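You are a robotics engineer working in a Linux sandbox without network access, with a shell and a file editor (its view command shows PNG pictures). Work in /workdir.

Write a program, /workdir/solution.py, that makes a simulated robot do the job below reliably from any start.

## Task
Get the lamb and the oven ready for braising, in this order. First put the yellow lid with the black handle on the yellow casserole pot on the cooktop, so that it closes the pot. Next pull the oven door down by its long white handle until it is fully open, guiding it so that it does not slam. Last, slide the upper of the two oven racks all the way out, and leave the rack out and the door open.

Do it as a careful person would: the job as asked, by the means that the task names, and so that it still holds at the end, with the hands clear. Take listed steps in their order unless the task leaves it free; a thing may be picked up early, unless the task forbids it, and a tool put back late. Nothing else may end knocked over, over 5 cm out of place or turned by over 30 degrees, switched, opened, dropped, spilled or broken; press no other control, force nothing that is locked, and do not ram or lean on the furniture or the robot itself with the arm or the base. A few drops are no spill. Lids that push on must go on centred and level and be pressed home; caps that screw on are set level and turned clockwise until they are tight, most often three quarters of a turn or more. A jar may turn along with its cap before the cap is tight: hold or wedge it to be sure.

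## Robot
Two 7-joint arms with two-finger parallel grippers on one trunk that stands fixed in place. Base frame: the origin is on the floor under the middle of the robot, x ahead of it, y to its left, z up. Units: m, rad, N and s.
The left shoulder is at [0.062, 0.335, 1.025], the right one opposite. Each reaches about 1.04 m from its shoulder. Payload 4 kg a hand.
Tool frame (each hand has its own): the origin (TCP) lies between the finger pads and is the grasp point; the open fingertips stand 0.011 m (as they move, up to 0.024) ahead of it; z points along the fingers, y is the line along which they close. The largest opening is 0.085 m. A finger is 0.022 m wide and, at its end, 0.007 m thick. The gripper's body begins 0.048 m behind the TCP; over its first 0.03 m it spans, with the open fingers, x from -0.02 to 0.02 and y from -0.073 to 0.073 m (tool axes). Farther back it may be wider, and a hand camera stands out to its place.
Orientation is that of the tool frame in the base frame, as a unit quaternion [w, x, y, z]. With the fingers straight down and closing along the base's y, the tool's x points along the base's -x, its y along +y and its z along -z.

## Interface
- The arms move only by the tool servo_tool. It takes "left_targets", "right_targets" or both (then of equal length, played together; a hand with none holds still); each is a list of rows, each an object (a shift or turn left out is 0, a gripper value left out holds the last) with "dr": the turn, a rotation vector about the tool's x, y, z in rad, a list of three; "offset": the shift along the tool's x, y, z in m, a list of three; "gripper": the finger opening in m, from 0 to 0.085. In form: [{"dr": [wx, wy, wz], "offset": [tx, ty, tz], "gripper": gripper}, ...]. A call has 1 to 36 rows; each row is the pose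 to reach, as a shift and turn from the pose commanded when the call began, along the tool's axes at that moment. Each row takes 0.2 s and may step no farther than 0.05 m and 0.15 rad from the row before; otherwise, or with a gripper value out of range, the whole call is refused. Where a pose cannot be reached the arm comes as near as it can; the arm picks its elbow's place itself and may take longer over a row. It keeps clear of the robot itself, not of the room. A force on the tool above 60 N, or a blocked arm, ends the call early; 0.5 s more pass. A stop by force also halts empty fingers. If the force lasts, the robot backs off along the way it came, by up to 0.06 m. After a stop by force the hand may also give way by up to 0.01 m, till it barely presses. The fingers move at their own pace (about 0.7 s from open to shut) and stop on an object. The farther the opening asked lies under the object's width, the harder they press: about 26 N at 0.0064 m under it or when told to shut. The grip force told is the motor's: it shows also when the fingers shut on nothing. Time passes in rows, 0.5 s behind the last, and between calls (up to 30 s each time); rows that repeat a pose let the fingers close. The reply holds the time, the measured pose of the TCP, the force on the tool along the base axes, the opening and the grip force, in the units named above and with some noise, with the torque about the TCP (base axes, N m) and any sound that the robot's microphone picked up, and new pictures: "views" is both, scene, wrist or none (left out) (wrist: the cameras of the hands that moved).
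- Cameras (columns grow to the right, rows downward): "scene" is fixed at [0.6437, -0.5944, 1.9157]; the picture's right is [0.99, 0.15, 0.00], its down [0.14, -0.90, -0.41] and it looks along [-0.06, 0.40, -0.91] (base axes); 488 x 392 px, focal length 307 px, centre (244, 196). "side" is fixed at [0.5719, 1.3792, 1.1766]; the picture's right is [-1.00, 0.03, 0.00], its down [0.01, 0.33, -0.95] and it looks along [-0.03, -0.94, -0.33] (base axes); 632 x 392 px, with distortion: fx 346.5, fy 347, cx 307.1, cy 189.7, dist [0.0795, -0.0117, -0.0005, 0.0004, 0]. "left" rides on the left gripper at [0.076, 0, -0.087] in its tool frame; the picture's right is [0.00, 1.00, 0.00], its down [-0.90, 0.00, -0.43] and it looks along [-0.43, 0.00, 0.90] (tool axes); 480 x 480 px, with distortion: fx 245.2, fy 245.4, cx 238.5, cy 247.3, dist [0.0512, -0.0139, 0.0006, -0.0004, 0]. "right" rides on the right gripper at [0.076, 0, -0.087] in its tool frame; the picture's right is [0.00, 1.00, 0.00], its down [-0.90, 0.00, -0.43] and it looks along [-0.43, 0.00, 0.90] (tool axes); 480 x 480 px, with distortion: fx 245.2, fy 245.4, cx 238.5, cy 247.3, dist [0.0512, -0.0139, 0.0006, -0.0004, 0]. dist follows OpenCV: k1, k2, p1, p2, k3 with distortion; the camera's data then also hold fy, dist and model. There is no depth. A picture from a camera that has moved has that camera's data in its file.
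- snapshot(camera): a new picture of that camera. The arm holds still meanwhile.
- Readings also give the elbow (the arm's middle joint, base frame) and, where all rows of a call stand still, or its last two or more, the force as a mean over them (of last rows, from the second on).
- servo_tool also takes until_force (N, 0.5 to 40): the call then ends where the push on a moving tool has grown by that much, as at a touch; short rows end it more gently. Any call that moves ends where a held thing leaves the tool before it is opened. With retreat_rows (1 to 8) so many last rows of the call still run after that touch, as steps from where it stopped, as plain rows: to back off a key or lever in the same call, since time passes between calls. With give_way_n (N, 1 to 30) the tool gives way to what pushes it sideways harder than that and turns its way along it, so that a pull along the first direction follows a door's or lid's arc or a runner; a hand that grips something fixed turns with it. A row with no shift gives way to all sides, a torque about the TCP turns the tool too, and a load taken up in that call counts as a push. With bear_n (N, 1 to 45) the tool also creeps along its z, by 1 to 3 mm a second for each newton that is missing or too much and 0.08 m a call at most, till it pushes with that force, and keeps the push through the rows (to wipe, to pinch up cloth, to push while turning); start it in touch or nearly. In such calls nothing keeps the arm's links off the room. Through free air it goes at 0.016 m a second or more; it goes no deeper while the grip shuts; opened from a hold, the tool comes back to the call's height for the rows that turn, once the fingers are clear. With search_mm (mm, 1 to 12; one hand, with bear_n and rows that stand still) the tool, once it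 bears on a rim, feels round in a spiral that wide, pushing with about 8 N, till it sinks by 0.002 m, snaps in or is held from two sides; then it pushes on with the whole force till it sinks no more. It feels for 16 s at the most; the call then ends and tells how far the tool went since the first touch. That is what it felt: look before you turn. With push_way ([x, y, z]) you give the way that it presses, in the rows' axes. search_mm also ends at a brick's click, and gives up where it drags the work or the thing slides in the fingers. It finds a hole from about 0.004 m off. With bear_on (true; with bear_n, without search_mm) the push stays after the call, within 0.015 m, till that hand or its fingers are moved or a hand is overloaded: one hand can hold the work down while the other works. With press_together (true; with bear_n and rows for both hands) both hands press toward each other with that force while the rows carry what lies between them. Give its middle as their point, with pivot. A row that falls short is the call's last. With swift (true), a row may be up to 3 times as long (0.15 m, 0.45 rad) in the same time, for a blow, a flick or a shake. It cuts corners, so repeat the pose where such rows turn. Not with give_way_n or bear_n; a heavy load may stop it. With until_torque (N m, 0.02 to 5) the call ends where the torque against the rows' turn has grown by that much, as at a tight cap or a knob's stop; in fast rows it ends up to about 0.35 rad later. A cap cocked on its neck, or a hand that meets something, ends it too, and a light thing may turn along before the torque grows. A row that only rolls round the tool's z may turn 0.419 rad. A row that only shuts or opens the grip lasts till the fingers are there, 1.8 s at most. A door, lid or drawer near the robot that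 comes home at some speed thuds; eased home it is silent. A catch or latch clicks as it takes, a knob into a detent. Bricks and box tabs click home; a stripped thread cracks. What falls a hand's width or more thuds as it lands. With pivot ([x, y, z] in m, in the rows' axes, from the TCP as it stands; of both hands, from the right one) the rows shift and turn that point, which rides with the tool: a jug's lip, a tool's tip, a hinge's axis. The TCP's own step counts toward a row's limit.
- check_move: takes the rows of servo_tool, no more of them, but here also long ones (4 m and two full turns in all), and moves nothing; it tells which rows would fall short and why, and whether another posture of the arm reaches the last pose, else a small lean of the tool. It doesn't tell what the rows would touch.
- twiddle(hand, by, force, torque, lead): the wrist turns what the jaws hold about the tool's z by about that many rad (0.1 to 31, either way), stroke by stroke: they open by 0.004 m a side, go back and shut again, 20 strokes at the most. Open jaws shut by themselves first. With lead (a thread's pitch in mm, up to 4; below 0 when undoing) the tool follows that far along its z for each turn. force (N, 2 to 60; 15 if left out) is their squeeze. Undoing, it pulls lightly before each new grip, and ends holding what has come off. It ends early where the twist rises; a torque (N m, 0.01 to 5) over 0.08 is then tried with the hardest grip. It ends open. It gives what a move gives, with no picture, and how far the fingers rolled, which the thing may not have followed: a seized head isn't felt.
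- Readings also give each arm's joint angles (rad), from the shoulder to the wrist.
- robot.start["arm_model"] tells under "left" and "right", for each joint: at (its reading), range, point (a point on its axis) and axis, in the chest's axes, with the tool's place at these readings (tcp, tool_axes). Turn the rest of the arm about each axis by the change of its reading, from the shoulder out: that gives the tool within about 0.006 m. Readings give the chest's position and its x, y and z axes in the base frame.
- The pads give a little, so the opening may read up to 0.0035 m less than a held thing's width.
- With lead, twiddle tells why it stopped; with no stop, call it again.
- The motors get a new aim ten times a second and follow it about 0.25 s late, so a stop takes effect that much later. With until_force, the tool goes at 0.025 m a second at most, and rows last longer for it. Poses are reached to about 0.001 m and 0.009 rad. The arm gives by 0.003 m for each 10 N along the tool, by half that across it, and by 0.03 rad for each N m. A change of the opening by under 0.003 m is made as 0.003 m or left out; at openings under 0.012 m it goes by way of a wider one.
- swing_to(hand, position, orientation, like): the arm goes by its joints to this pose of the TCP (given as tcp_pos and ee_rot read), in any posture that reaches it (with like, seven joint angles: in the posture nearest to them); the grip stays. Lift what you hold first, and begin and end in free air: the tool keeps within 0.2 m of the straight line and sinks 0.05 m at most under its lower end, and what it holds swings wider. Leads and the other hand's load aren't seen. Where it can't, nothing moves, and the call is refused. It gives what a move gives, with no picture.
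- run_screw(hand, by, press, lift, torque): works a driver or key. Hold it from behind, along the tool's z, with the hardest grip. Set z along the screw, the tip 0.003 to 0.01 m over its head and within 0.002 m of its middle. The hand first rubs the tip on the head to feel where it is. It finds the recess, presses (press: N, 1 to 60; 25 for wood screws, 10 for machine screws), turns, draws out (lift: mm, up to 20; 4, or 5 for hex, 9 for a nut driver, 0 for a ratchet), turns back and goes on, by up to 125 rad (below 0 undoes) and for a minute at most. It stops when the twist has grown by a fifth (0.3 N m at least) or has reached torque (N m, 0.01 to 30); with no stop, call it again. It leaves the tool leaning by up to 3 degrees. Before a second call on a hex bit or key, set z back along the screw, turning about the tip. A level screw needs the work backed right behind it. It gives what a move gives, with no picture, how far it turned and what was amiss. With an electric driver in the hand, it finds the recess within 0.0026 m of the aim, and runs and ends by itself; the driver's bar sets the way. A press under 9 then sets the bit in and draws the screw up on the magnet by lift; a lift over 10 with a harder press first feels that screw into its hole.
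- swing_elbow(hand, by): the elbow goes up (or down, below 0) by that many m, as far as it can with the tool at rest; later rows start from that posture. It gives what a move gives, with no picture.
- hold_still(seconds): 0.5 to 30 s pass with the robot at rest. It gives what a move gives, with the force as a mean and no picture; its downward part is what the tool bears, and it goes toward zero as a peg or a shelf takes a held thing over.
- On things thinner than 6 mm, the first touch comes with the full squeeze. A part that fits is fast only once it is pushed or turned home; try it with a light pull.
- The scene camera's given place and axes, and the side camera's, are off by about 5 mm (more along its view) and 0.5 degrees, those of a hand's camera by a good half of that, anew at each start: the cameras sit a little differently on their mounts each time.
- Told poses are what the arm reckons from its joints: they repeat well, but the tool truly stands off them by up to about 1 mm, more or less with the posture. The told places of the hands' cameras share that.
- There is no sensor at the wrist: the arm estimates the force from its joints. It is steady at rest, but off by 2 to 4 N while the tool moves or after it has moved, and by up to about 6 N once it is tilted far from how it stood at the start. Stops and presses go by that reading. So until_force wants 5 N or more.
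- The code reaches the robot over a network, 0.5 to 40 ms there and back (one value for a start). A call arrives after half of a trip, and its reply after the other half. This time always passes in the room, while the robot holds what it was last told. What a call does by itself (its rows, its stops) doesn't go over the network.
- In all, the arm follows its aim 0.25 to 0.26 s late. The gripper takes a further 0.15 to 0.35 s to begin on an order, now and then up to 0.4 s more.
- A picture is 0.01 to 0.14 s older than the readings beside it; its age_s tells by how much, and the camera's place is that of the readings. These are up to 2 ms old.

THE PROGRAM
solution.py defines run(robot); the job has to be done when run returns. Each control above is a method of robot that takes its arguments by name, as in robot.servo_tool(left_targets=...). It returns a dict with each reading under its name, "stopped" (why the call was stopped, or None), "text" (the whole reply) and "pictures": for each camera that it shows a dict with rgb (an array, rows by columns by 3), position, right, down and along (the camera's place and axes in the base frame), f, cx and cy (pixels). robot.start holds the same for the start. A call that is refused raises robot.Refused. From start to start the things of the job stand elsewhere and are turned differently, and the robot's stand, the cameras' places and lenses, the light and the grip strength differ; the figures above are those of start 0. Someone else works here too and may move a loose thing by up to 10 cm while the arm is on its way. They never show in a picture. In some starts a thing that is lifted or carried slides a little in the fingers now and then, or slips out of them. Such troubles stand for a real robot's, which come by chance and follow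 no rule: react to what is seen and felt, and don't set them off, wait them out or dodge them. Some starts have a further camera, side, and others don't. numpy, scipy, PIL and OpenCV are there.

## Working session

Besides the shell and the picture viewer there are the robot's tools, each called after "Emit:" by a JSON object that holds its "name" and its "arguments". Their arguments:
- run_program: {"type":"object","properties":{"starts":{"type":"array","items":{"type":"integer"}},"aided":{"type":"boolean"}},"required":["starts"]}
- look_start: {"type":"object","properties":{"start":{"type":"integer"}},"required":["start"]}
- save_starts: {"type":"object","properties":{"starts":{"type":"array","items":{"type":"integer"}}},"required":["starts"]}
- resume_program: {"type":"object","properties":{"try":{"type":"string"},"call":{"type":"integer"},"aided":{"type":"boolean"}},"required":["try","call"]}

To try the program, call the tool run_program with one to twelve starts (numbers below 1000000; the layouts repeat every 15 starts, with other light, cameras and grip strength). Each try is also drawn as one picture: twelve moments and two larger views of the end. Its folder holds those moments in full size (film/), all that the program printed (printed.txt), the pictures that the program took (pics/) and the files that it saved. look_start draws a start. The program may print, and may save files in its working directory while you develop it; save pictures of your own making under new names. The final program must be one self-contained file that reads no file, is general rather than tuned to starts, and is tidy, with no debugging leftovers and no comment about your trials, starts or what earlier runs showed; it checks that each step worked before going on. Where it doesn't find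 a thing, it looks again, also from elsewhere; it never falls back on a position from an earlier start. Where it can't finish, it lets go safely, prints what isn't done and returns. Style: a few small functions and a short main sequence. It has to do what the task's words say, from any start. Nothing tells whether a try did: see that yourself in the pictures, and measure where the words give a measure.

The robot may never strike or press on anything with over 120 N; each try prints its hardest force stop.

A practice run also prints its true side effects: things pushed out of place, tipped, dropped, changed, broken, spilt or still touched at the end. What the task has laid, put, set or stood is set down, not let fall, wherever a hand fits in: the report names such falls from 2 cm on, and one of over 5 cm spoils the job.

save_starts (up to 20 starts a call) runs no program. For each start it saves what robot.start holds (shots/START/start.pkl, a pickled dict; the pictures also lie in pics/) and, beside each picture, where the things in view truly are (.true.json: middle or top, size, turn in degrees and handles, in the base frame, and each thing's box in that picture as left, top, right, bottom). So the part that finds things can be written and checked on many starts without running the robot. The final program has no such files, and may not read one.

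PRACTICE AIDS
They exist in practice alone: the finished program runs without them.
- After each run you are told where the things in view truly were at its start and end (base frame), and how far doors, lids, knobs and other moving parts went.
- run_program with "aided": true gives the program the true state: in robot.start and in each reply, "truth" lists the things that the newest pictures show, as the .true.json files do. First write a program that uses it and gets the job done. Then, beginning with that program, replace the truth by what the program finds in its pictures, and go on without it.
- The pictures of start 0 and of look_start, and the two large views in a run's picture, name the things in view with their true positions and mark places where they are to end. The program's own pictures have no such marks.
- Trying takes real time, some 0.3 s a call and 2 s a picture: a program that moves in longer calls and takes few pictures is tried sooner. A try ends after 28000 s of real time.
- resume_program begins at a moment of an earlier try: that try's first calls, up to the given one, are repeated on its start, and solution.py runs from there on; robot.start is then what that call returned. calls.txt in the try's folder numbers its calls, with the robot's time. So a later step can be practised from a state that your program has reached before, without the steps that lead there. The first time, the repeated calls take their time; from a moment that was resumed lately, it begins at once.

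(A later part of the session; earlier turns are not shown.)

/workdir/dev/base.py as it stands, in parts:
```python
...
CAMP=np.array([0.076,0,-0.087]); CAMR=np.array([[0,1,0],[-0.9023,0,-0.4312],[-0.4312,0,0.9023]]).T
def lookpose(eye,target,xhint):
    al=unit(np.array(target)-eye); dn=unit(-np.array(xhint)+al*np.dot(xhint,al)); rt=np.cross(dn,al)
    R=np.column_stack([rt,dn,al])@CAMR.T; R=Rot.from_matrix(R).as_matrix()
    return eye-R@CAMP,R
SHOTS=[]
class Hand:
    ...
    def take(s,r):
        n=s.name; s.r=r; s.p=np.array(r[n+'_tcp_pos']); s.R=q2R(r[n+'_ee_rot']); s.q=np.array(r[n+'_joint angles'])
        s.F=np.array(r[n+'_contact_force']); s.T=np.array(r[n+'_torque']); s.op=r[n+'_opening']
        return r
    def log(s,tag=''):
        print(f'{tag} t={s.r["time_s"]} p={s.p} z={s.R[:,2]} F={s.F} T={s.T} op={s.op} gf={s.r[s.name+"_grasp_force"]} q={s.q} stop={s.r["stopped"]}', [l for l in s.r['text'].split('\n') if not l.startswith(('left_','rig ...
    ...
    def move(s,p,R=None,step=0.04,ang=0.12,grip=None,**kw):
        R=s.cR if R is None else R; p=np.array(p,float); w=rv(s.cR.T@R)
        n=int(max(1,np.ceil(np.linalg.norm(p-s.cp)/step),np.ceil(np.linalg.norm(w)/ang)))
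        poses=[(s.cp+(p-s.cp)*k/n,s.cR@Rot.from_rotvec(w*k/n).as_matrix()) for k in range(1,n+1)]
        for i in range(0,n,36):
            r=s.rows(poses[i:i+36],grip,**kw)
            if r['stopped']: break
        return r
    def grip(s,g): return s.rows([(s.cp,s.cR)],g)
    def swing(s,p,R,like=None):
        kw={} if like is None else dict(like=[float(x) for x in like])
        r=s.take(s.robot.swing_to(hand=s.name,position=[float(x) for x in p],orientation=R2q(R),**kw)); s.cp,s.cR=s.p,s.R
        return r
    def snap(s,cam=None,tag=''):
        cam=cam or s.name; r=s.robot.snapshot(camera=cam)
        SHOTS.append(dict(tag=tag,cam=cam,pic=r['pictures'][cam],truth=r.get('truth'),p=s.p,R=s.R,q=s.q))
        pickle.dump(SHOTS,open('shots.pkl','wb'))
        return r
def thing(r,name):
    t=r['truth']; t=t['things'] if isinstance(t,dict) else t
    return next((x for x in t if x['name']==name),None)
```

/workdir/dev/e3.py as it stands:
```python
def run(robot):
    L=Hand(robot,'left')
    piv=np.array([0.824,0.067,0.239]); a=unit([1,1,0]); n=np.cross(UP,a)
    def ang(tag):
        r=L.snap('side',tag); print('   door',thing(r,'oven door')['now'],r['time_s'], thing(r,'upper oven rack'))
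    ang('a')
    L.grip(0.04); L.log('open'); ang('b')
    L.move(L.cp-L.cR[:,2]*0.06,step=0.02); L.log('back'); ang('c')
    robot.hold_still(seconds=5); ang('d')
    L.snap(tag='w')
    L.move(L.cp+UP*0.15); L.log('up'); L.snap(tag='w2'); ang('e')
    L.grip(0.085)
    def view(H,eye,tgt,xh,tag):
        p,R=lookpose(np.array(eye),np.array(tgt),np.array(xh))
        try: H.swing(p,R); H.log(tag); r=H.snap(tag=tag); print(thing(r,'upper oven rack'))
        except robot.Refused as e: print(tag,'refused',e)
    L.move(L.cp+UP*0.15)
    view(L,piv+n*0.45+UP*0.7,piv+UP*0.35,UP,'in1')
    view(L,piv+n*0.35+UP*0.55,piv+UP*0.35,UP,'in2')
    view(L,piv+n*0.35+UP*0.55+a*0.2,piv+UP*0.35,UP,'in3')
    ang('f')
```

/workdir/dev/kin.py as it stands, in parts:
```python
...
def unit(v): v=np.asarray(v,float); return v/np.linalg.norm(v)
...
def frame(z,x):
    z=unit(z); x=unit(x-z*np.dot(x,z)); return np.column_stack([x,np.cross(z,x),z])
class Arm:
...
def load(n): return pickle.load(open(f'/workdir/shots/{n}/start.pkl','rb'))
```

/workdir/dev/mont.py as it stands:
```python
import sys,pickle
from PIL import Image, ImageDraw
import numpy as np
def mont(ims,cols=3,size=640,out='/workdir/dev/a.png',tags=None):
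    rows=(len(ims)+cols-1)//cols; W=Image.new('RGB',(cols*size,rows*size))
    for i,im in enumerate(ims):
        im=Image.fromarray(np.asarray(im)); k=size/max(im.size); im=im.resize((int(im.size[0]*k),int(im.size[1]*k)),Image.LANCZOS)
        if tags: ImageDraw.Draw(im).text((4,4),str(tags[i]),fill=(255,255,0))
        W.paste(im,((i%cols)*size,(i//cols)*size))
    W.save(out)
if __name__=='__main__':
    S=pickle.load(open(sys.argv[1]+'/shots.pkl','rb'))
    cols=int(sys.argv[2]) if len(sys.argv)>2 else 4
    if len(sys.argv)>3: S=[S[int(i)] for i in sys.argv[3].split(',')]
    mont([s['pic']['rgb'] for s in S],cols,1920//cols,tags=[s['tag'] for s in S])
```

View /workdir/dev/a.png

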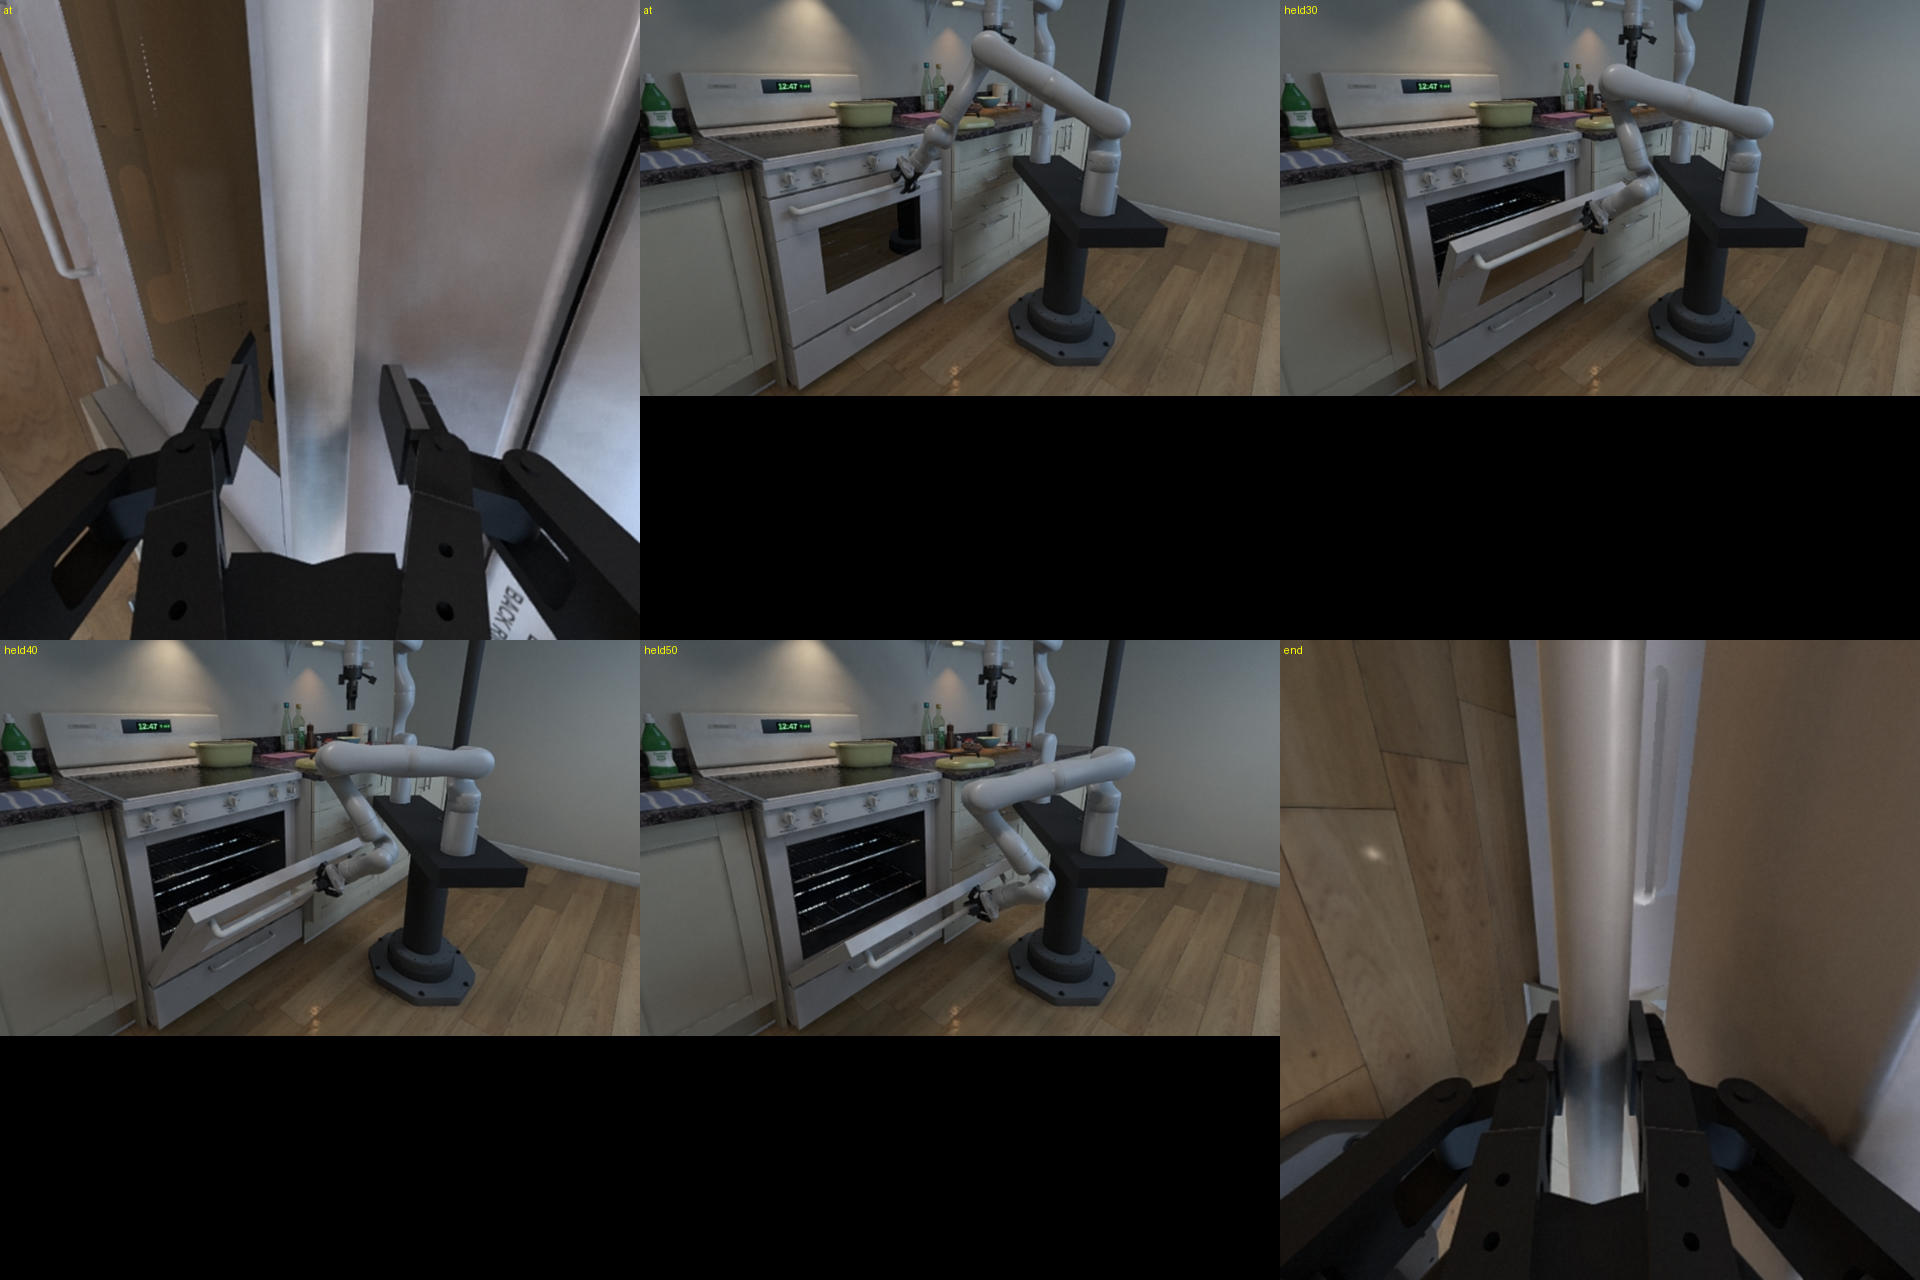

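Emit:
{"name": "resume_program", "arguments": {"try": "runs/004_start0", "call": 22, "aided": true}}

```text
start 0: the program crashed; ended at 27 s after 1 calls; force stops 0; side effects: oven door is still touched; picture: runs/005_start0/film.png
truly, at the start (base frame, m): casserole lid middle [0.435, -0.354, 0.952], turned 27.0 degrees; casserole pot middle [0.922, -0.38, 0.97], turned -150.0 degrees; oven door middle [0.834, 0.057, 0.516], turned to -0.0 degrees (shut 0.0, open 88.0); front right burner knob middle [0.597, -0.144, 0.848], turned to 0.0 degrees (shut 0.0, open 190.0)
truly, at the end (base frame, m): casserole lid middle [0.435, -0.354, 0.952], turned 27.0 degrees; casserole pot middle [0.922, -0.38, 0.97], turned -150.0 degrees; oven door middle [0.679, 0.211, 0.428], turned to 50.2 degrees (shut 0.0, open 88.0); upper oven rack middle [1.031, -0.14, 0.596], slid to 0.0 (shut 0.0, open 0.27); front right burner knob middle [0.597, -0.144, 0.848], turned to 0.0 degrees (shut 0.0, open 190.0)
truly, parts that move: oven door turns from 0 (shut) to 88 (open) degrees: -0 at the start, -0 to 50.2 on the way, 50.2 at the end; front right burner knob turns from 0 (shut) to 190 (open) degrees: 0 at the start, 0 to 0 on the way, 0 at the end; oven dial turns from 0 (shut) to 240 (open) degrees: 0 at the start, 0 to 0 on the way, 0 at the end; back right burner knob turns from 0 (shut) to 190 (open) degrees: 0 at the start, 0 to 0 on the way, 0 at the end; back left burner knob turns from 0 (shut) to 190 (open) degrees: 0 at the start, 0 to 0 on the way, 0 at the end; front left burner knob turns from 0 (shut) to 190 (open) degrees: 0 at the start, 0 to 0 on the way, 0 at the end; upper oven rack slides from 0 (shut) to 270 (open) mm: 0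 at the start, 0 to 0 on the way, 0 at the end
Traceback (most recent call last):
  File "solution.py", line 61, in run
    ang('a')
    ~~~^^^^^
  File "solution.py", line 60, in ang
    r=L.snap('side',tag); print('   door',thing(r,'oven door')['now'],r['time_s'], thing(r,'upper oven rack'))
                                                                      ~^^^^^^^^^^
KeyError: 'time_s'
```

```bash
cd /workdir; sed -i "s/,r\['time_s'\], thing/,list(r), thing/" dev/e3.py; cat dev/base.py dev/e3.py > solution.py
```

```text
(no output)
```

Emit:
{"name": "resume_program", "arguments": {"try": "runs/004_start0", "call": 22, "aided": true}}

```text
start 0: the program ran to its end; ended at 51 s after 19 calls; force stops 0; side effects: none; picture: runs/006_start0/film.png
truly, at the start (base frame, m): casserole lid middle [0.435, -0.354, 0.952], turned 27.0 degrees; casserole pot middle [0.922, -0.38, 0.97], turned -150.0 degrees; oven door middle [0.834, 0.057, 0.516], turned to -0.0 degrees (shut 0.0, open 88.0); front right burner knob middle [0.597, -0.144, 0.848], turned to 0.0 degrees (shut 0.0, open 190.0)
truly, at the end (base frame, m): casserole lid middle [0.435, -0.354, 0.952], turned 27.0 degrees; casserole pot middle [0.922, -0.38, 0.97], turned -150.0 degrees; oven door middle [0.628, 0.262, 0.263], turned to 88.0 degrees (shut 0.0, open 88.0); upper oven rack middle [1.031, -0.14, 0.596], slid to 0.0 (shut 0.0, open 0.27); oven dial middle [0.816, 0.075, 0.848], turned to 0.0 degrees (shut 0.0, open 240.0); back right burner knob middle [0.667, -0.073, 0.848], turned to 0.0 degrees (shut 0.0, open 190.0); back left burner knob middle [0.964, 0.224, 0.848], turned to 0.0 degrees (shut 0.0, open 190.0); front right burner knob middle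 [0.597, -0.144, 0.848], turned to 0.0 degrees (shut 0.0, open 190.0); front left burner knob middle [1.035, 0.294, 0.848], turned to 0.0 degrees (shut 0.0, open 190.0)
truly, parts that move: oven door turns from 0 (shut) to 88 (open) degrees: -0 at the start, -0 to 88 on the way, 88 at the end; front right burner knob turns from 0 (shut) to 190 (open) degrees: 0 at the start, 0 to 0 on the way, 0 at the end; upper oven rack slides from 0 (shut) to 270 (open) mm: 0 at the start, 0 to 0 on the way, 0 at the end; oven dial turns from 0 (shut) to 240 (open) degrees: 0 at the start, 0 to 0 on the way, 0 at the end; back right burner knob turns from 0 (shut) to 190 (open) degrees: 0 at the start, 0 to 0 on the way, 0 at the end; back left burner knob turns from 0 (shut) to 190 (open) degrees: 0 at the start, 0 to 0 on the way, 0 at the end; front left burner knob turns from 0 (shut) to 190 (open) degrees: 0 at the start, 0 to 0 on the way, 0 at the end
 50.2 ['stopped', 'text', 'taken', 'truth', 'pictures'] {'name': 'upper oven rack', 'centre': [1.031, -0.14, 0.596], 'handles': [[0.866, 0.025, 0.597]], 'moves': 'slides', 'axis': [-0.71, 0.71, 0.0], 'now': 0.0, 'shut_open': [0.0, 0.27]}
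back t=29.4 p=[0.4254 0.3391 0.5555] z=[ 0.5841 -0.5835 -0.5642] F=[-1.1  1.5 -0.6] T=[ 0.07 -0.03  0.16] op=0.04 gf=0.0 q=[-0.389  1.689  0.386  2.049 -2.016  1.571  1.963] stop=None ["left joints allow a turn about the tool's z of: [1.396, -6.283]"]
   door 53.1 ['stopped', 'text', 'taken', 'truth', 'pictures'] {'name': 'upper oven rack', 'centre': [1.031, -0.14, 0.596], 'handles': [[0.866, 0.025, 0.597]], 'moves': 'slides', 'axis': [-0.71, 0.71, 0.0], 'now': 0.0, 'shut_open': [0.0, 0.27]}
   door 53.2 ['stopped', 'text', 'taken', 'truth', 'pictures'] {'name': 'upper oven rack', 'centre': [1.031, -0.14, 0.596], 'handles': [[0.866, 0.025, 0.597]], 'moves': 'slides', 'axis': [-0.71, 0.71, 0.0], 'now': 0.0, 'shut_open': [0.0, 0.27]}
up t=36.6 p=[0.4252 0.3378 0.7057] z=[ 0.5813 -0.5853 -0.5653] F=[1.2 0.2 1.1] T=[ 0.03 -0.05 -0.01] op=0.04 gf=0.0 q=[-0.372  1.319  0.51   2.361 -1.829  1.571  1.93 ] stop=None ["left joints allow a turn about the tool's z of: [1.222, -6.283]"]
   door 84.1 ['stopped', 'text', 'taken', 'truth', 'pictures'] {'name': 'upper oven rack', 'centre': [1.031, -0.14, 0.596], 'handles': [[0.866, 0.025, 0.597]], 'moves': 'slides', 'axis': [-0.71, 0.71, 0.0], 'now': 0.0, 'shut_open': [0.0, 0.27]}
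in1 t=46.7 p=[0.5545 0.3366 0.8464] z=[ 0.6911 -0.6896 -0.2164] F=[0.9 1.1 1.2] T=[ 0.04  0.21 -0.17] op=0.0853 gf=0.0 q=[ 1.63  -1.735  1.892  2.14   0.731  0.11   1.171] stop=None []
{'name': 'upper oven rack', 'centre': [1.031, -0.14, 0.596], 'handles': [[0.866, 0.025, 0.597]], 'moves': 'slides', 'axis': [-0.71, 0.71, 0.0], 'now': 0.0, 'shut_open': [0.0, 0.27]}
in2 t=50.4 p=[0.6335 0.2574 0.7068] z=[ 0.7068 -0.7032 -0.0767] F=[1.1 1.4 1.9] T=[ 0.16  0.28 -0.12] op=0.0853 gf=0.0 q=[ 2.061 -1.845  2.328  1.754  1.761 -0.59   0.251] stop=None []
{'name': 'upper oven rack', 'centre': [1.031, -0.14, 0.596], 'handles': [[0.866, 0.025, 0.597]], 'moves': 'slides', 'axis': [-0.71, 0.71, 0.0], 'now': 0.0, 'shut_open': [0.0, 0.27]}
in3 refused it found no way there; nothing moved
   door 88.0 ['stopped', 'text', 'taken', 'truth', 'pictures'] {'name': 'upper oven rack', 'centre': [1.031, -0.14, 0.596], 'handles': [[0.866, 0.025, 0.597]], 'moves': 'slides', 'axis': [-0.71, 0.71, 0.0], 'now': 0.0, 'shut_open': [0.0, 0.27]}
```

```bash
cd /workdir; cut -c1-170 runs/006_start0/printed.txt | head -4; python3 dev/mont.py runs/006_start0 3 3,4,5,6,7,8
```

```text
   door 50.2 ['stopped', 'text', 'taken', 'truth', 'pictures'] {'name': 'upper oven rack', 'centre': [1.031, -0.14, 0.596], 'handles': [[0.866, 0.025, 0.597]], 'moves': '
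open t=28.3 p=[0.4581 0.3044 0.5201] z=[ 0.5849 -0.5872 -0.5596] F=[-6.9  6.1 -4.4] T=[-0.4  -0.34 -0.17] op=0.0387 gf=0.0 q=[-0.311  1.738  0.286  1.944 -2.129  1.499  1
   door 50.2 ['stopped', 'text', 'taken', 'truth', 'pictures'] {'name': 'upper oven rack', 'centre': [1.031, -0.14, 0.596], 'handles': [[0.866, 0.025, 0.597]], 'moves': '
back t=29.4 p=[0.4254 0.3391 0.5555] z=[ 0.5841 -0.5835 -0.5642] F=[-1.1  1.5 -0.6] T=[ 0.07 -0.03  0.16] op=0.04 gf=0.0 q=[-0.389  1.689  0.386  2.049 -2.016  1.571  1.9
```

View /workdir/dev/a.png

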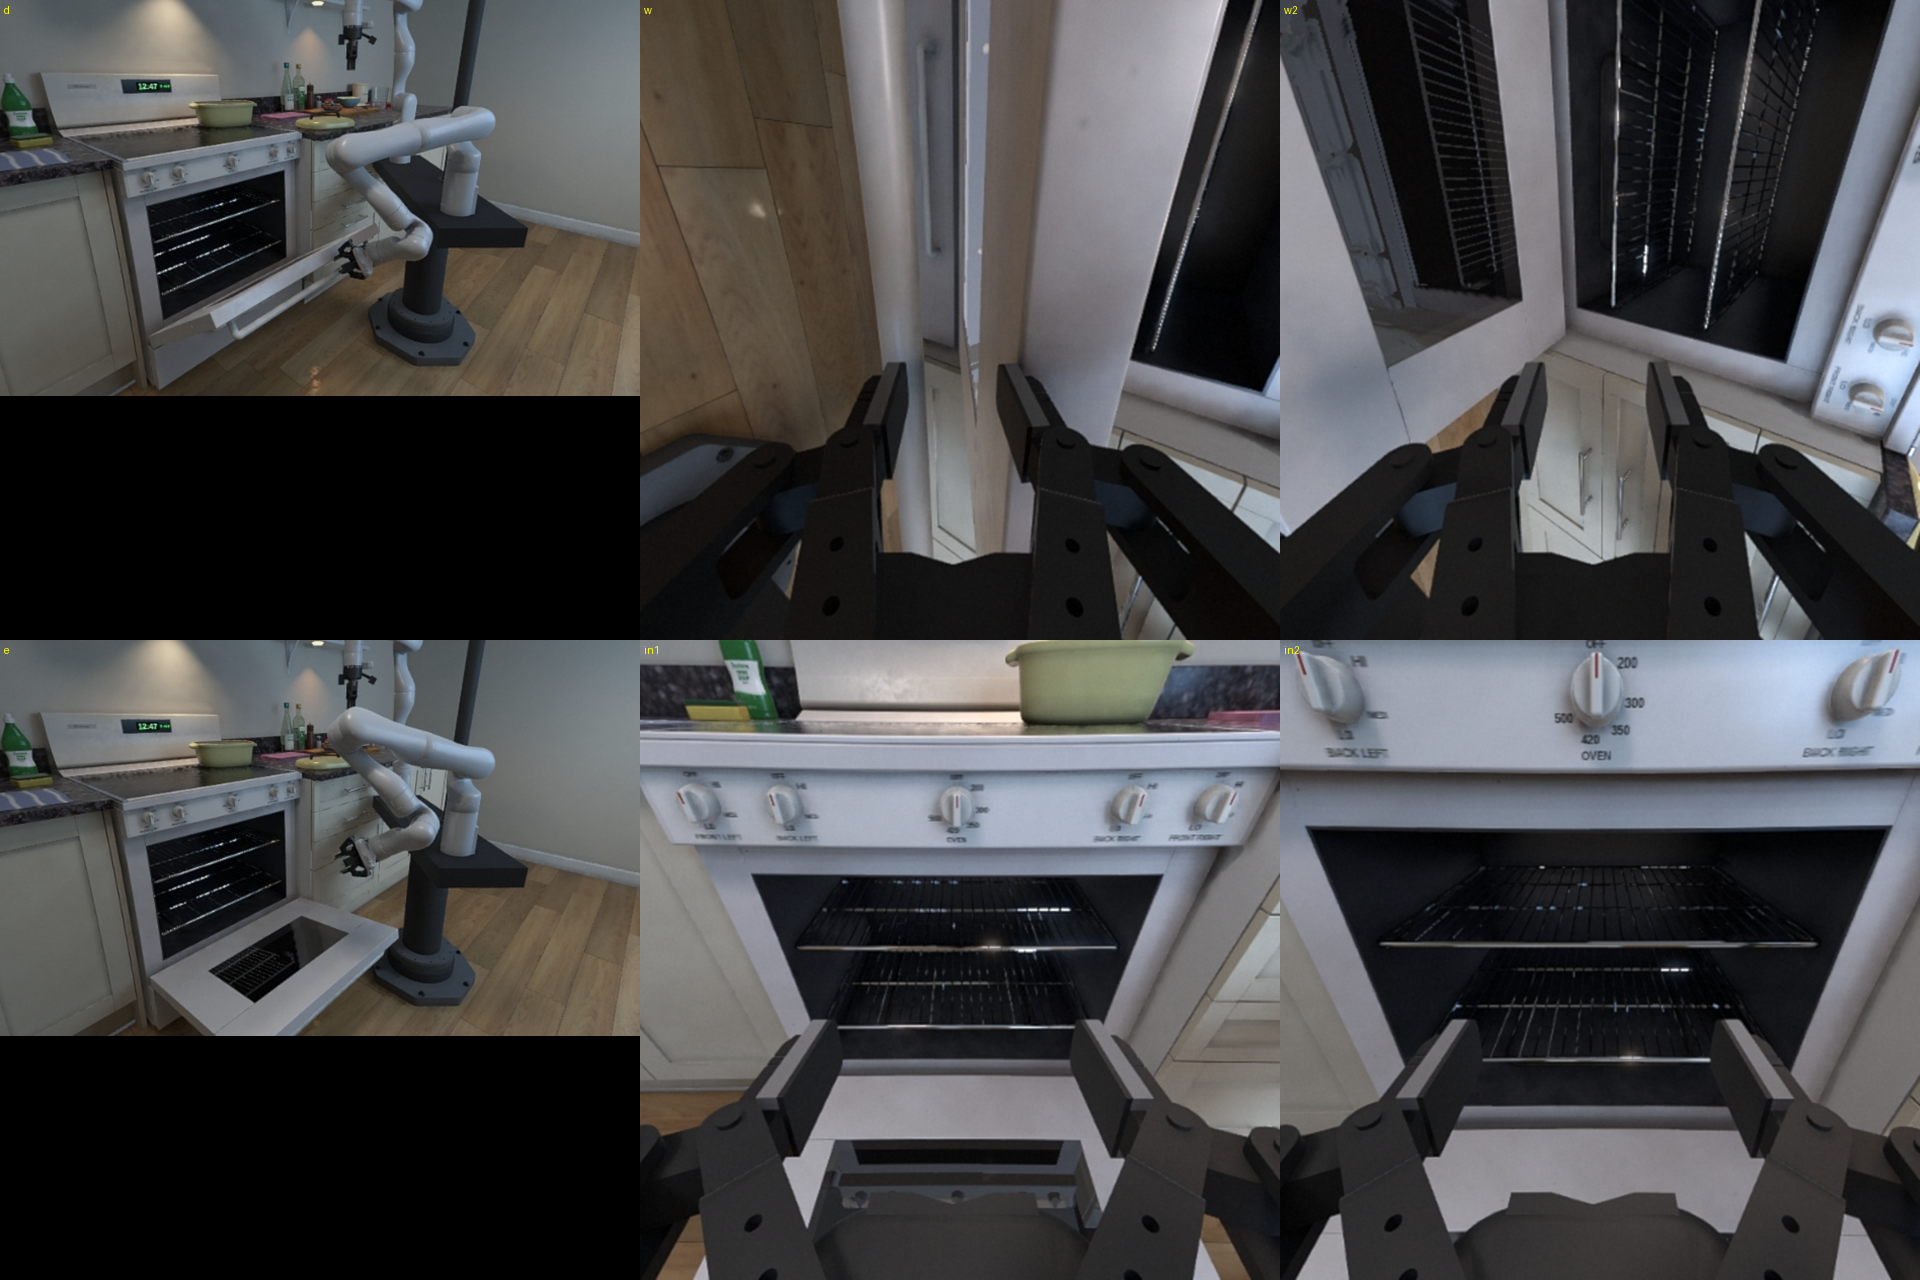

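```bash
cd /workdir; cat > dev/srs.py <<'E'
import sys; sys.path.insert(0,'/workdir/dev')
from kin import *
UP=np.array([0,0,1.])
def postures(A,p,R,n=36):
    """ideal SRS solutions: list of (q, elbow)"""
    S=np.array([0.06,np.sign(A.p0[1]-0.0 if False else A.pt[0][1])*0.33,1.025]); W=p-0.309*R[:,2]; a,b=0.4208,0.3143
    d=np.linalg.norm(W-S)
    if d>a+b-1e-4 or d<abs(a-b): return []
    e=(W-S)/d; x=(a*a-b*b+d*d)/(2*d); h=np.sqrt(a*a-x*x); u=unit(UP-e*e[2]); v=np.cross(e,u)
    out=[]
    for sw in np.linspace(-np.pi,np.pi,n,endpoint=False):
        E=S+e*x+h*(u*np.cos(sw)+v*np.sin(sw)); ua=(E-S)/a; fa=(W-E)/b
        q2=np.arccos(ua[2]); q4=np.arccos(ua@fa); q6=np.arccos(fa@R[:,2])
        if q2<2.17 and q4<2.5 and q6<2.0: out.append((sw,E,q2,q4,q6))
    return out
if __name__=='__main__':
    s=load(0); A=Arm(s,'right')
    for ph in (60,):
      f=np.radians(ph)
      for lp in [(0.3,-0.44),(0.39,-0.37),(0.45,-0.29),(0.45,-0.48),(0.52,-0.26),(0.56,-0.34),(0.35,-0.55),(0.6,-0.45)]:
        line=''
        for az in range(-180,180,10):
            t=np.radians(az); z=np.array([np.cos(t)*np.sin(f),np.sin(t)*np.sin(f),-np.cos(f)])
            ps=[x for x in postures(A,np.r_[lp,0.985],frame(z,UP)) if x[1][2]>1.05]
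            line+=('#' if len(ps)>2 else '+' if ps else '.')+('|' if az%90==80 else '')
        print(ph,line,lp)
E
python3 dev/srs.py
```

```text
60 #########|##.......|...######|#########| (0.3, -0.44)
60 ..#######|#####....|....#####|######...| (0.39, -0.37)
60 .....####|#######..|....#####|######...| (0.45, -0.29)
60 ...######|####.....|.########|###......| (0.45, -0.48)
60 .......##|#########|...######|#####....| (0.52, -0.26)
60 ......###|#########|#########|###+.....| (0.56, -0.34)
60 #########|##.......|.########|##.......| (0.35, -0.55)
60 ......###|#########|#########|#+.......| (0.6, -0.45)
```

```bash
cd /workdir; cat > dev/e4.py <<'E'
def run(robot):
    L=Hand(robot,'left');Rr=Hand(robot,'right')
    # right camera looks along +y at the left hand
    c=np.array([0.45,0.2,1.25])
    L.move(c,frame(-UP,[-1,0,0]))
    p,R=lookpose(c+[0,-0.33,0.06],c+[0,0,0.06],UP)
    Rr.swing(p,R); Rr.log('look')
    def shot(tag):
        Rr.snap(tag=tag); SHOTS[-1].update(lp=L.p,lR=L.R); pickle.dump(SHOTS,open('shots.pkl','wb'))
    shot('x_open'); L.grip(0); shot('x_shut')
    L.move(c,frame(-UP,[0,-1,0])); shot('y_shut'); L.grip(0.024); shot('y_24'); L.grip(0.085); shot('y_open')
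    L.move(c,frame(-UP,[1,0,0])); L.move(c,frame(-UP,[0,1,0])); shot('-y_open'); L.grip(0.024); shot('-y_24'); L.grip(0); shot('-y_0')
E
cat dev/base.py dev/e4.py > solution.py
```

```text
(no output)
```

Emit:
{"name": "run_program", "arguments": {"starts": [6], "aided": true}}

```text
start 6: the program crashed; ended at 2 s after 2 calls; force stops 0; side effects: none; picture: runs/007_start6/film.png
truly, at the start (base frame, m): casserole lid middle [0.52, -0.262, 0.952], turned -73.0 degrees; casserole pot middle [0.958, -0.345, 0.97], turned -150.0 degrees; oven door middle [0.869, 0.092, 0.516], turned to -0.0 degrees (shut 0.0, open 88.0); front right burner knob middle [0.632, -0.109, 0.848], turned to 0.0 degrees (shut 0.0, open 190.0)
truly, at the end (base frame, m): casserole lid middle [0.52, -0.262, 0.952], turned -73.0 degrees; casserole pot middle [0.958, -0.345, 0.97], turned -150.0 degrees; oven door middle [0.869, 0.092, 0.516], turned to -0.0 degrees (shut 0.0, open 88.0); front right burner knob middle [0.632, -0.109, 0.848], turned to 0.0 degrees (shut 0.0, open 190.0)
truly, parts that move: oven door turns from 0 (shut) to 88 (open) degrees: -0 at the start, -0 to -0 on the way, -0 at the end; front right burner knob turns from 0 (shut) to 190 (open) degrees: 0 at the start, 0 to 0 on the way, 0 at the end
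Traceback (most recent call last):
  File "solution.py", line 62, in run
    Rr.swing(p,R); Rr.log('look')
    ~~~~~~~~^^^^^
  File "solution.py", line 46, in swing
    r=s.take(s.robot.swing_to(hand=s.name,position=[float(x) for x in p],orientation=R2q(R),**kw)); s.cp,s.cR=s.p,s.R
             ~~~~~~~~~~~~~~~~^^^^^^^^^^^^^^^^^^^^^^^^^^^^^^^^^^^^^^^^^^^^^^^^^^^^^^^^^^^^^^^^^^^^
Refused: it found no way there; nothing moved
```

```bash
cd /workdir; python3 - <<'E'
s=open('dev/e4.py').read()
s=s.replace("Rr.swing(p,R); Rr.log('look')","Rr.move([0.45,-0.15,1.2],frame(-UP,[0,1,0])); Rr.move(p,R); Rr.log('look')")
s=s.replace("p,R=lookpose(c+[0,-0.33,0.06],c+[0,0,0.06],UP)","p,R=lookpose(c+[0,-0.33,0.06],c+[0,0,0.06],UP); R=frame([0,1,0],UP); p=c+[0,-0.3,0.05]-R@CAMP")
open('dev/e4.py','w').write(s)
E
cat dev/base.py dev/e4.py > solution.py
```

```text
(no output)
```

Emit:
{"name": "run_program", "arguments": {"starts": [6], "aided": true}}

```text
start 6: the program ran to its end; ended at 26 s after 19 calls; force stops 0; side effects: none; picture: runs/008_start6/film.png
truly, at the start (base frame, m): casserole lid middle [0.52, -0.262, 0.952], turned -73.0 degrees; casserole pot middle [0.958, -0.345, 0.97], turned -150.0 degrees; oven door middle [0.869, 0.092, 0.516], turned to -0.0 degrees (shut 0.0, open 88.0); front right burner knob middle [0.632, -0.109, 0.848], turned to 0.0 degrees (shut 0.0, open 190.0)
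truly, at the end (base frame, m): casserole lid middle [0.52, -0.262, 0.952], turned -73.0 degrees; casserole pot middle [0.958, -0.345, 0.97], turned -150.0 degrees; oven door middle [0.869, 0.092, 0.516], turned to -0.0 degrees (shut 0.0, open 88.0); front right burner knob middle [0.632, -0.109, 0.848], turned to 0.0 degrees (shut 0.0, open 190.0)
truly, parts that move: oven door turns from 0 (shut) to 88 (open) degrees: -0 at the start, -0 to -0 on the way, -0 at the end; front right burner knob turns from 0 (shut) to 190 (open) degrees: 0 at the start, 0 to 0 on the way, 0 at the end; back right burner knob turns from 0 (shut) to 190 (open) degrees: 0 at the start, 0 to 0 on the way, 0 at the end
look t=8.4 p=[ 0.4501 -0.0136  1.2249] z=[0. 1. 0.] F=[ 0.6 -3.8  2.5] T=[-0.59  0.1   0.06] op=0.0851 gf=0.1 q=[ 0.119  0.346  0.134  1.901 -1.602  1.602  2.243] stop=None ["right joints allow a turn about the tool's z of: [5.236, -0.698]"]
```

```bash
cd /workdir; cat > dev/cam.py <<'E'
import numpy as np, cv2
def project(pic,P):
    d=np.asarray(P,float)-pic['position']; z=np.maximum(d@pic['along'],1e-3)
    x=d@pic['right']/z; y=d@pic['down']/z
    k1,k2,p1,p2,k3=pic.get('dist',np.zeros(5)); r2=np.minimum(x*x+y*y,2.5); k=1+r2*(k1+r2*(k2+r2*k3))
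    return np.stack([pic['cx']+pic['f']*(x*k+2*p1*x*y+p2*(r2+2*x*x)),pic['cy']+pic.get('fy',pic['f'])*(y*k+p1*(r2+2*y*y)+2*p2*x*y)],-1)
def ray(pic,uv):
    K=np.array([[pic['f'],0,pic['cx']],[0,pic.get('fy',pic['f']),pic['cy']],[0,0,1.]])
    xy=cv2.undistortPoints(np.asarray(uv,float).reshape(-1,1,2),K,np.asarray(pic.get('dist',np.zeros(5)))).reshape(-1,2)
    d=xy[:,:1]*pic['right']+xy[:,1:]*pic['down']+pic['along']; return d/np.linalg.norm(d,axis=1,keepdims=True)
def ortho(pic,o,ex,ey,xr,yr,res,grid=None,gamma=1):
    X,Y=np.meshgrid(np.arange(xr[0],xr[1],res),np.arange(yr[1],yr[0],-res))
    uv=project(pic,o+X[...,None]*ex+Y[...,None]*ey).astype(np.float32)
    im=cv2.remap(np.ascontiguousarray(pic['rgb']),uv[...,0],uv[...,1],cv2.INTER_CUBIC)
    if gamma!=1: im=(255*(im/255.)**gamma).astype(np.uint8)
    if grid:
        ov=im.copy()
        for x in np.arange(np.ceil(xr[0]/grid),xr[1]/grid):
            u=int(round((x*grid-xr[0])/res)); cv2.line(ov,(u,0),(u,im.shape[0]),(255,0,0) if x==0 else (0,255,255),1); cv2.putText(im,str(int(round(x*grid*1000))),(u+1,10),0,0.3,(255,255,0))
        for y in np.arange(np.ceil(yr[0]/grid),yr[1]/grid):
            v=int(round((yr[1]-y*grid)/res)); cv2.line(ov,(0,v),(im.shape[1],v),(255,0,0) if y==0 else (0,255,255),1); cv2.putText(im,str(int(round(y*grid*1000))),(0,v-1),0,0.3,(255,255,0))
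        im=cv2.addWeighted(im,0.7,ov,0.3,0)
    return im
E
python3 - <<'E'
import sys; sys.path.insert(0,'/workdir/dev')
from cam import *; from mont import *
S=pickle.load(open('runs/008_start6/shots.pkl','rb'))
ims=[ortho(s['pic'],s['lp'],np.array([1.,0,0]),np.array([0,0,1.]),(-0.12,0.12),(-0.04,0.2),0.000375,0.02,0.6) for s in S]
idx=[0,1,2,3,4,6]
mont([ims[i] for i in idx],3,640,tags=[S[i]['tag'] for i in idx])
E
```

```text
(no output)
```

View /workdir/dev/a.png

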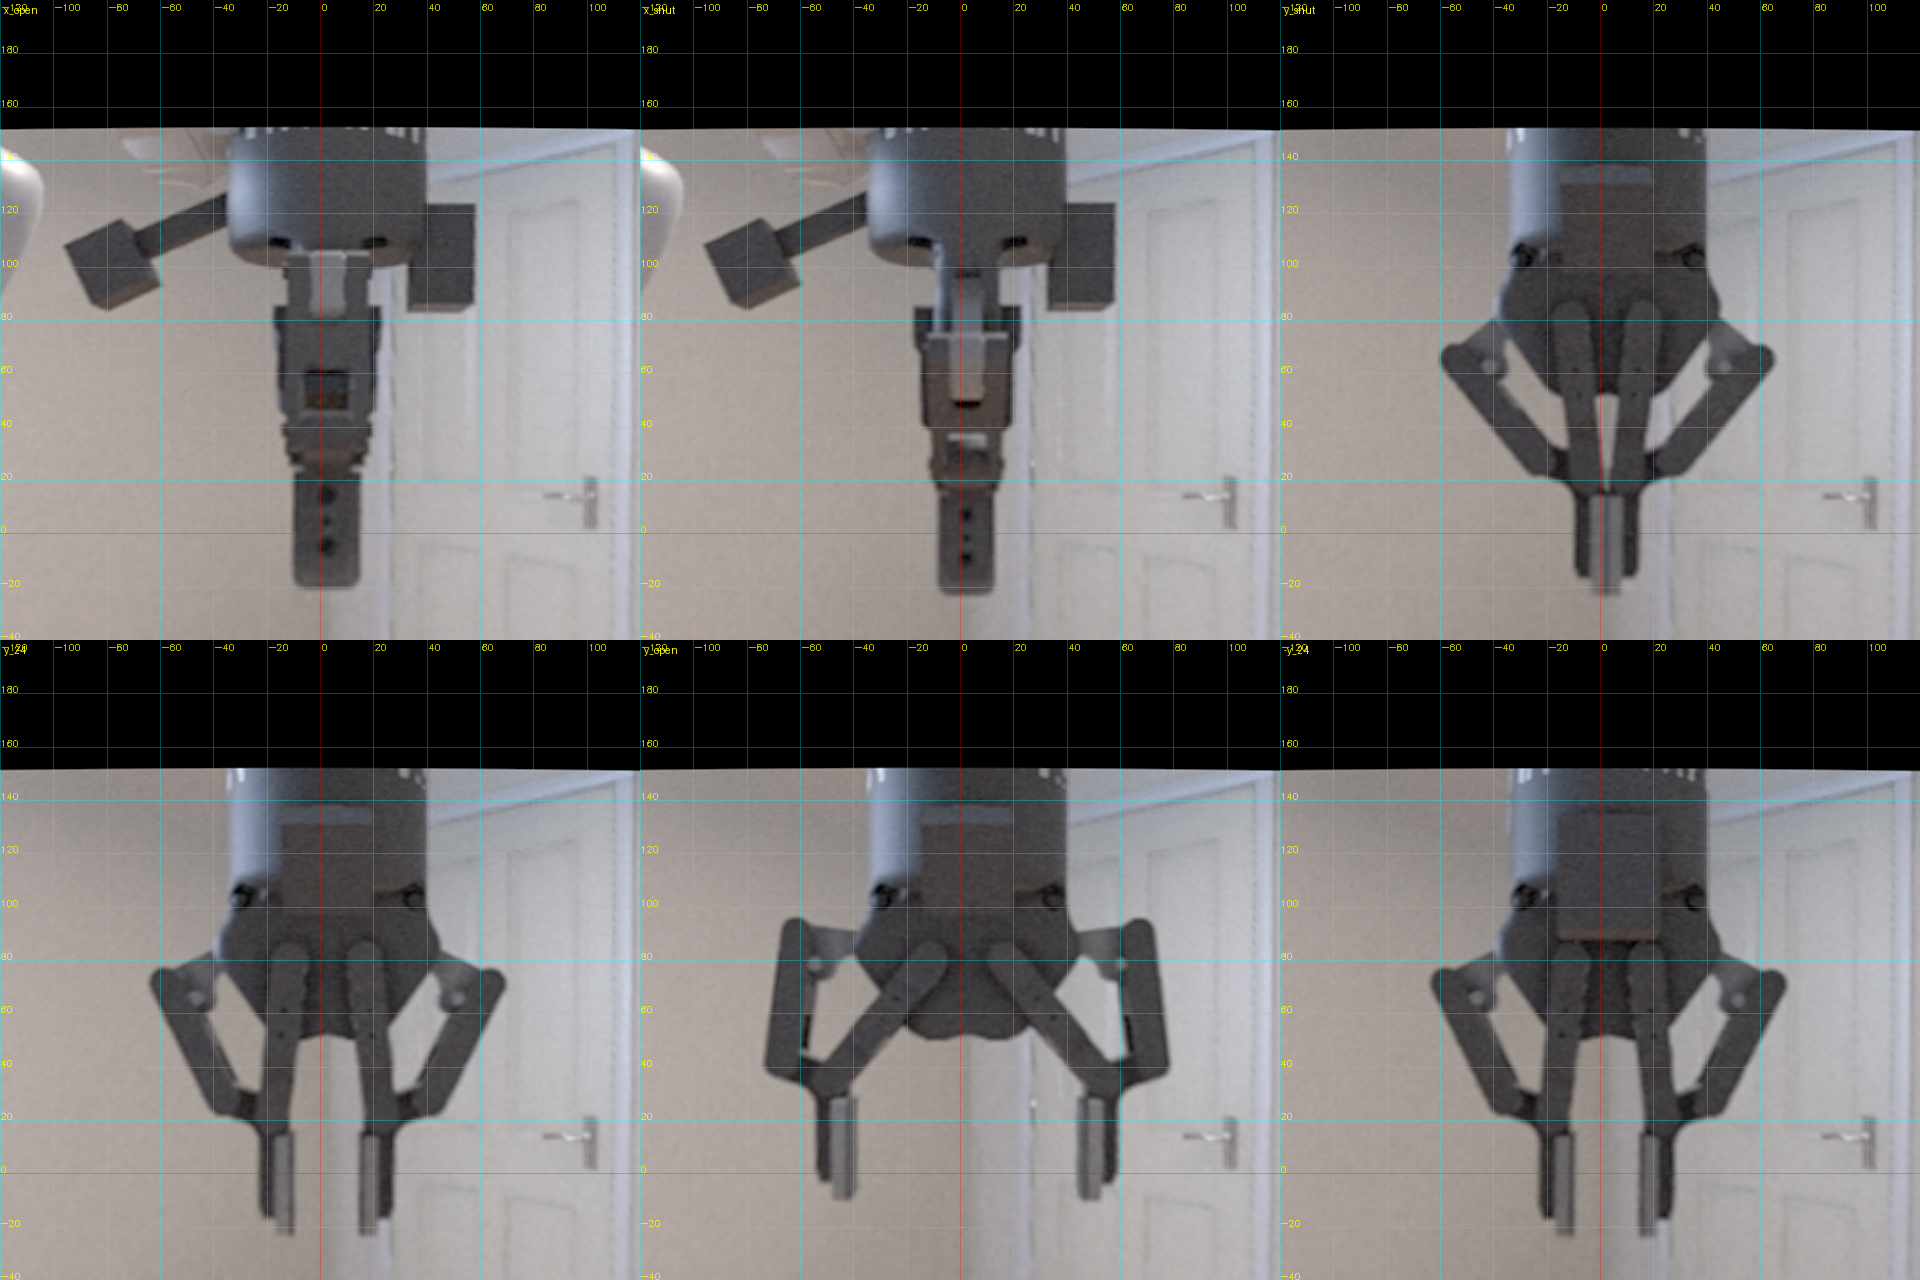

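```bash
cd /workdir; cat > dev/e5.py <<'E'
def run(robot):
    L=Hand(robot,'left')
    def ang(tag):
        r=robot.snapshot(camera='side'); print('   door',thing(r,'oven door')['now'],r['taken'],r['text'][:200])
    L.grip(0.04)
    L.move(L.cp-L.cR[:,2]*0.06,step=0.02); L.log('back'); ang('c')
    L.move(L.cp-L.cR[:,2]*0.04,step=0.045); L.log('back'); ang('c')
    for i in range(14):
        time.sleep(0.08); ang(i)
    L.take(robot.hold_still(seconds=1)); L.log('end'); print(L.r['text'])
E
cat dev/base.py dev/e5.py > solution.py
```

```text
(no output)
```

Emit:
{"name": "resume_program", "arguments": {"try": "runs/004_start0", "call": 22, "aided": true}}

```text
start 0: the program ran to its end; ended at 34 s after 20 calls; force stops 0; side effects: none; picture: runs/009_start0/film.png
truly, at the start (base frame, m): casserole lid middle [0.435, -0.354, 0.952], turned 27.0 degrees; casserole pot middle [0.922, -0.38, 0.97], turned -150.0 degrees; oven door middle [0.834, 0.057, 0.516], turned to -0.0 degrees (shut 0.0, open 88.0); front right burner knob middle [0.597, -0.144, 0.848], turned to 0.0 degrees (shut 0.0, open 190.0)
truly, at the end (base frame, m): casserole lid middle [0.435, -0.354, 0.952], turned 27.0 degrees; casserole pot middle [0.922, -0.38, 0.97], turned -150.0 degrees; oven door middle [0.628, 0.262, 0.263], turned to 88.0 degrees (shut 0.0, open 88.0); upper oven rack middle [1.031, -0.14, 0.596], slid to 0.0 (shut 0.0, open 0.27); front right burner knob middle [0.597, -0.144, 0.848], turned to 0.0 degrees (shut 0.0, open 190.0)
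truly, parts that move: oven door turns from 0 (shut) to 88 (open) degrees: -0 at the start, -0 to 88 on the way, 88 at the end; front right burner knob turns from 0 (shut) to 190 (open) degrees: 0 at the start, 0 to 0 on the way, 0 at the end; upper oven rack slides from 0 (shut) to 270 (open) mm: 0 at the start, 0 to 0 on the way, 0 at the end
back t=29.4 p=[0.4255 0.3391 0.5555] z=[ 0.5841 -0.5835 -0.5642] F=[-0.3  1.2 -0.5] T=[0.19 0.09 0.24] op=0.04 gf=0.0 q=[-0.389  1.689  0.386  2.049 -2.018  1.571  1.963] stop=None ["left joints allow a turn about the tool's z of: [1.396, -6.283]"]
   door 53.1  taken
back t=30.3 p=[0.4019 0.3619 0.5788] z=[ 0.5832 -0.5837 -0.565 ] F=[0.6 0.5 0.9] T=[ 0.14  0.16 -0.04] op=0.04 gf=0.0 q=[-0.452  1.662  0.461  2.101 -1.922  1.616  2.   ] stop=None ["left joints allow a turn about the tool's z of: [1.222, -5.236]"]
   door 64.6  taken
   door 69.1  taken
   door 72.9  taken
   door 77.3  taken
   door 81.4  taken
   door 85.0  taken
   door 87.2  taken
   door 88.0  taken
   door 88.0  taken
   door 88.0  taken
   door 88.0  taken
   door 88.0  taken
   door 88.0  taken
   door 88.0  taken
   door 88.0  taken
end t=33.7 p=[0.4019 0.3618 0.5785] z=[ 0.5833 -0.5848 -0.5637] F=[0.6 0.5 0.9] T=[ 0.14  0.15 -0.04] op=0.04 gf=0.2 q=[-0.452  1.663  0.461  2.1   -1.922  1.616  2.   ] stop=None []
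time_s: 33.7
left_tcp_pos: [0.4019, 0.3618, 0.5785]
left_ee_rot: [0.432, 0.817, 0.339, 0.178]
left_contact_force: [0.6, 0.5, 0.9]
left_mean force: [0.54, 0.52, 0.97]
left_torque: [0.14, 0.15, -0.04]
left_opening: 0.04
left_grasp_force: 0.2
left_joint angles: [-0.452, 1.663, 0.461, 2.1, -1.922, 1.616, 2.0]
left_elbow: [0.4339, 0.5179, 0.983]
right_tcp_pos: [0.351, -0.1341, 1.183]
right_ee_rot: [-0.001, -0.001, 1.0, -0.001]
right_contact_force: [0.5, 0.9, -0.1]
right_mean force: [0.56, 0.92, -0.06]
right_torque: [-0.15, 0.09, -0.1]
right_opening: 0.0853
right_grasp_force: 0.1
right_joint angles: [0.552, 0.099, -0.044, 1.316, 0.005, 1.73, 2.55]
right_elbow: [0.0981, -0.313, 1.4439]
chest position: [0.0001, -0.0001, 1.0249]
chest axes: [[1.0, 0.0, 0.0], [0.0, 1.0, 0.0], [0.0, 0.0, 1.0]]
```

```bash
cd /workdir; python3 - <<'E'
import sys; sys.path.insert(0,'/workdir/dev')
from cam import *; from mont import *
S=pickle.load(open('runs/002_start0/shots.pkl','rb')); S={s['tag']:s for s in S}
T=pickle.load(open('runs/006_start0/shots.pkl','rb')); T={s['tag']:s for s in T}
piv=np.array([0.824,0.067,0.0]); a=np.array([1,1,0])/2**.5; n=np.array([-1,1,0])/2**.5; up=np.array([0,0,1.])
ims=[ortho(S['door3']['pic'],piv+up*0.793,-n,a,(-0.1,0.1),(-0.1,0.1),0.0003125,0.02),
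ortho(S['door3']['pic'],piv+up*0.915,-n,a,(-0.1,0.1),(-0.1,0.1),0.0003125,0.02),
ortho(S['door3']['pic'],piv+up*0.745,-n,a,(-0.1,0.1),(0.2,0.4),0.0003125,0.02),
ortho(S['door1']['pic'],piv,-a,up,(-0.45,0.45),(0.1,1.0),0.9/640,0.05),
ortho(T['in1']['pic'],piv-n*0.045,-a,up,(-0.45,0.45),(0.1,1.0),0.9/640,0.05),
ortho(T['in2']['pic'],piv-n*0.045,-a,up,(-0.45,0.45),(0.1,1.0),0.9/640,0.05)]
mont(ims,3,640)
E
```

```text
(no output)
```

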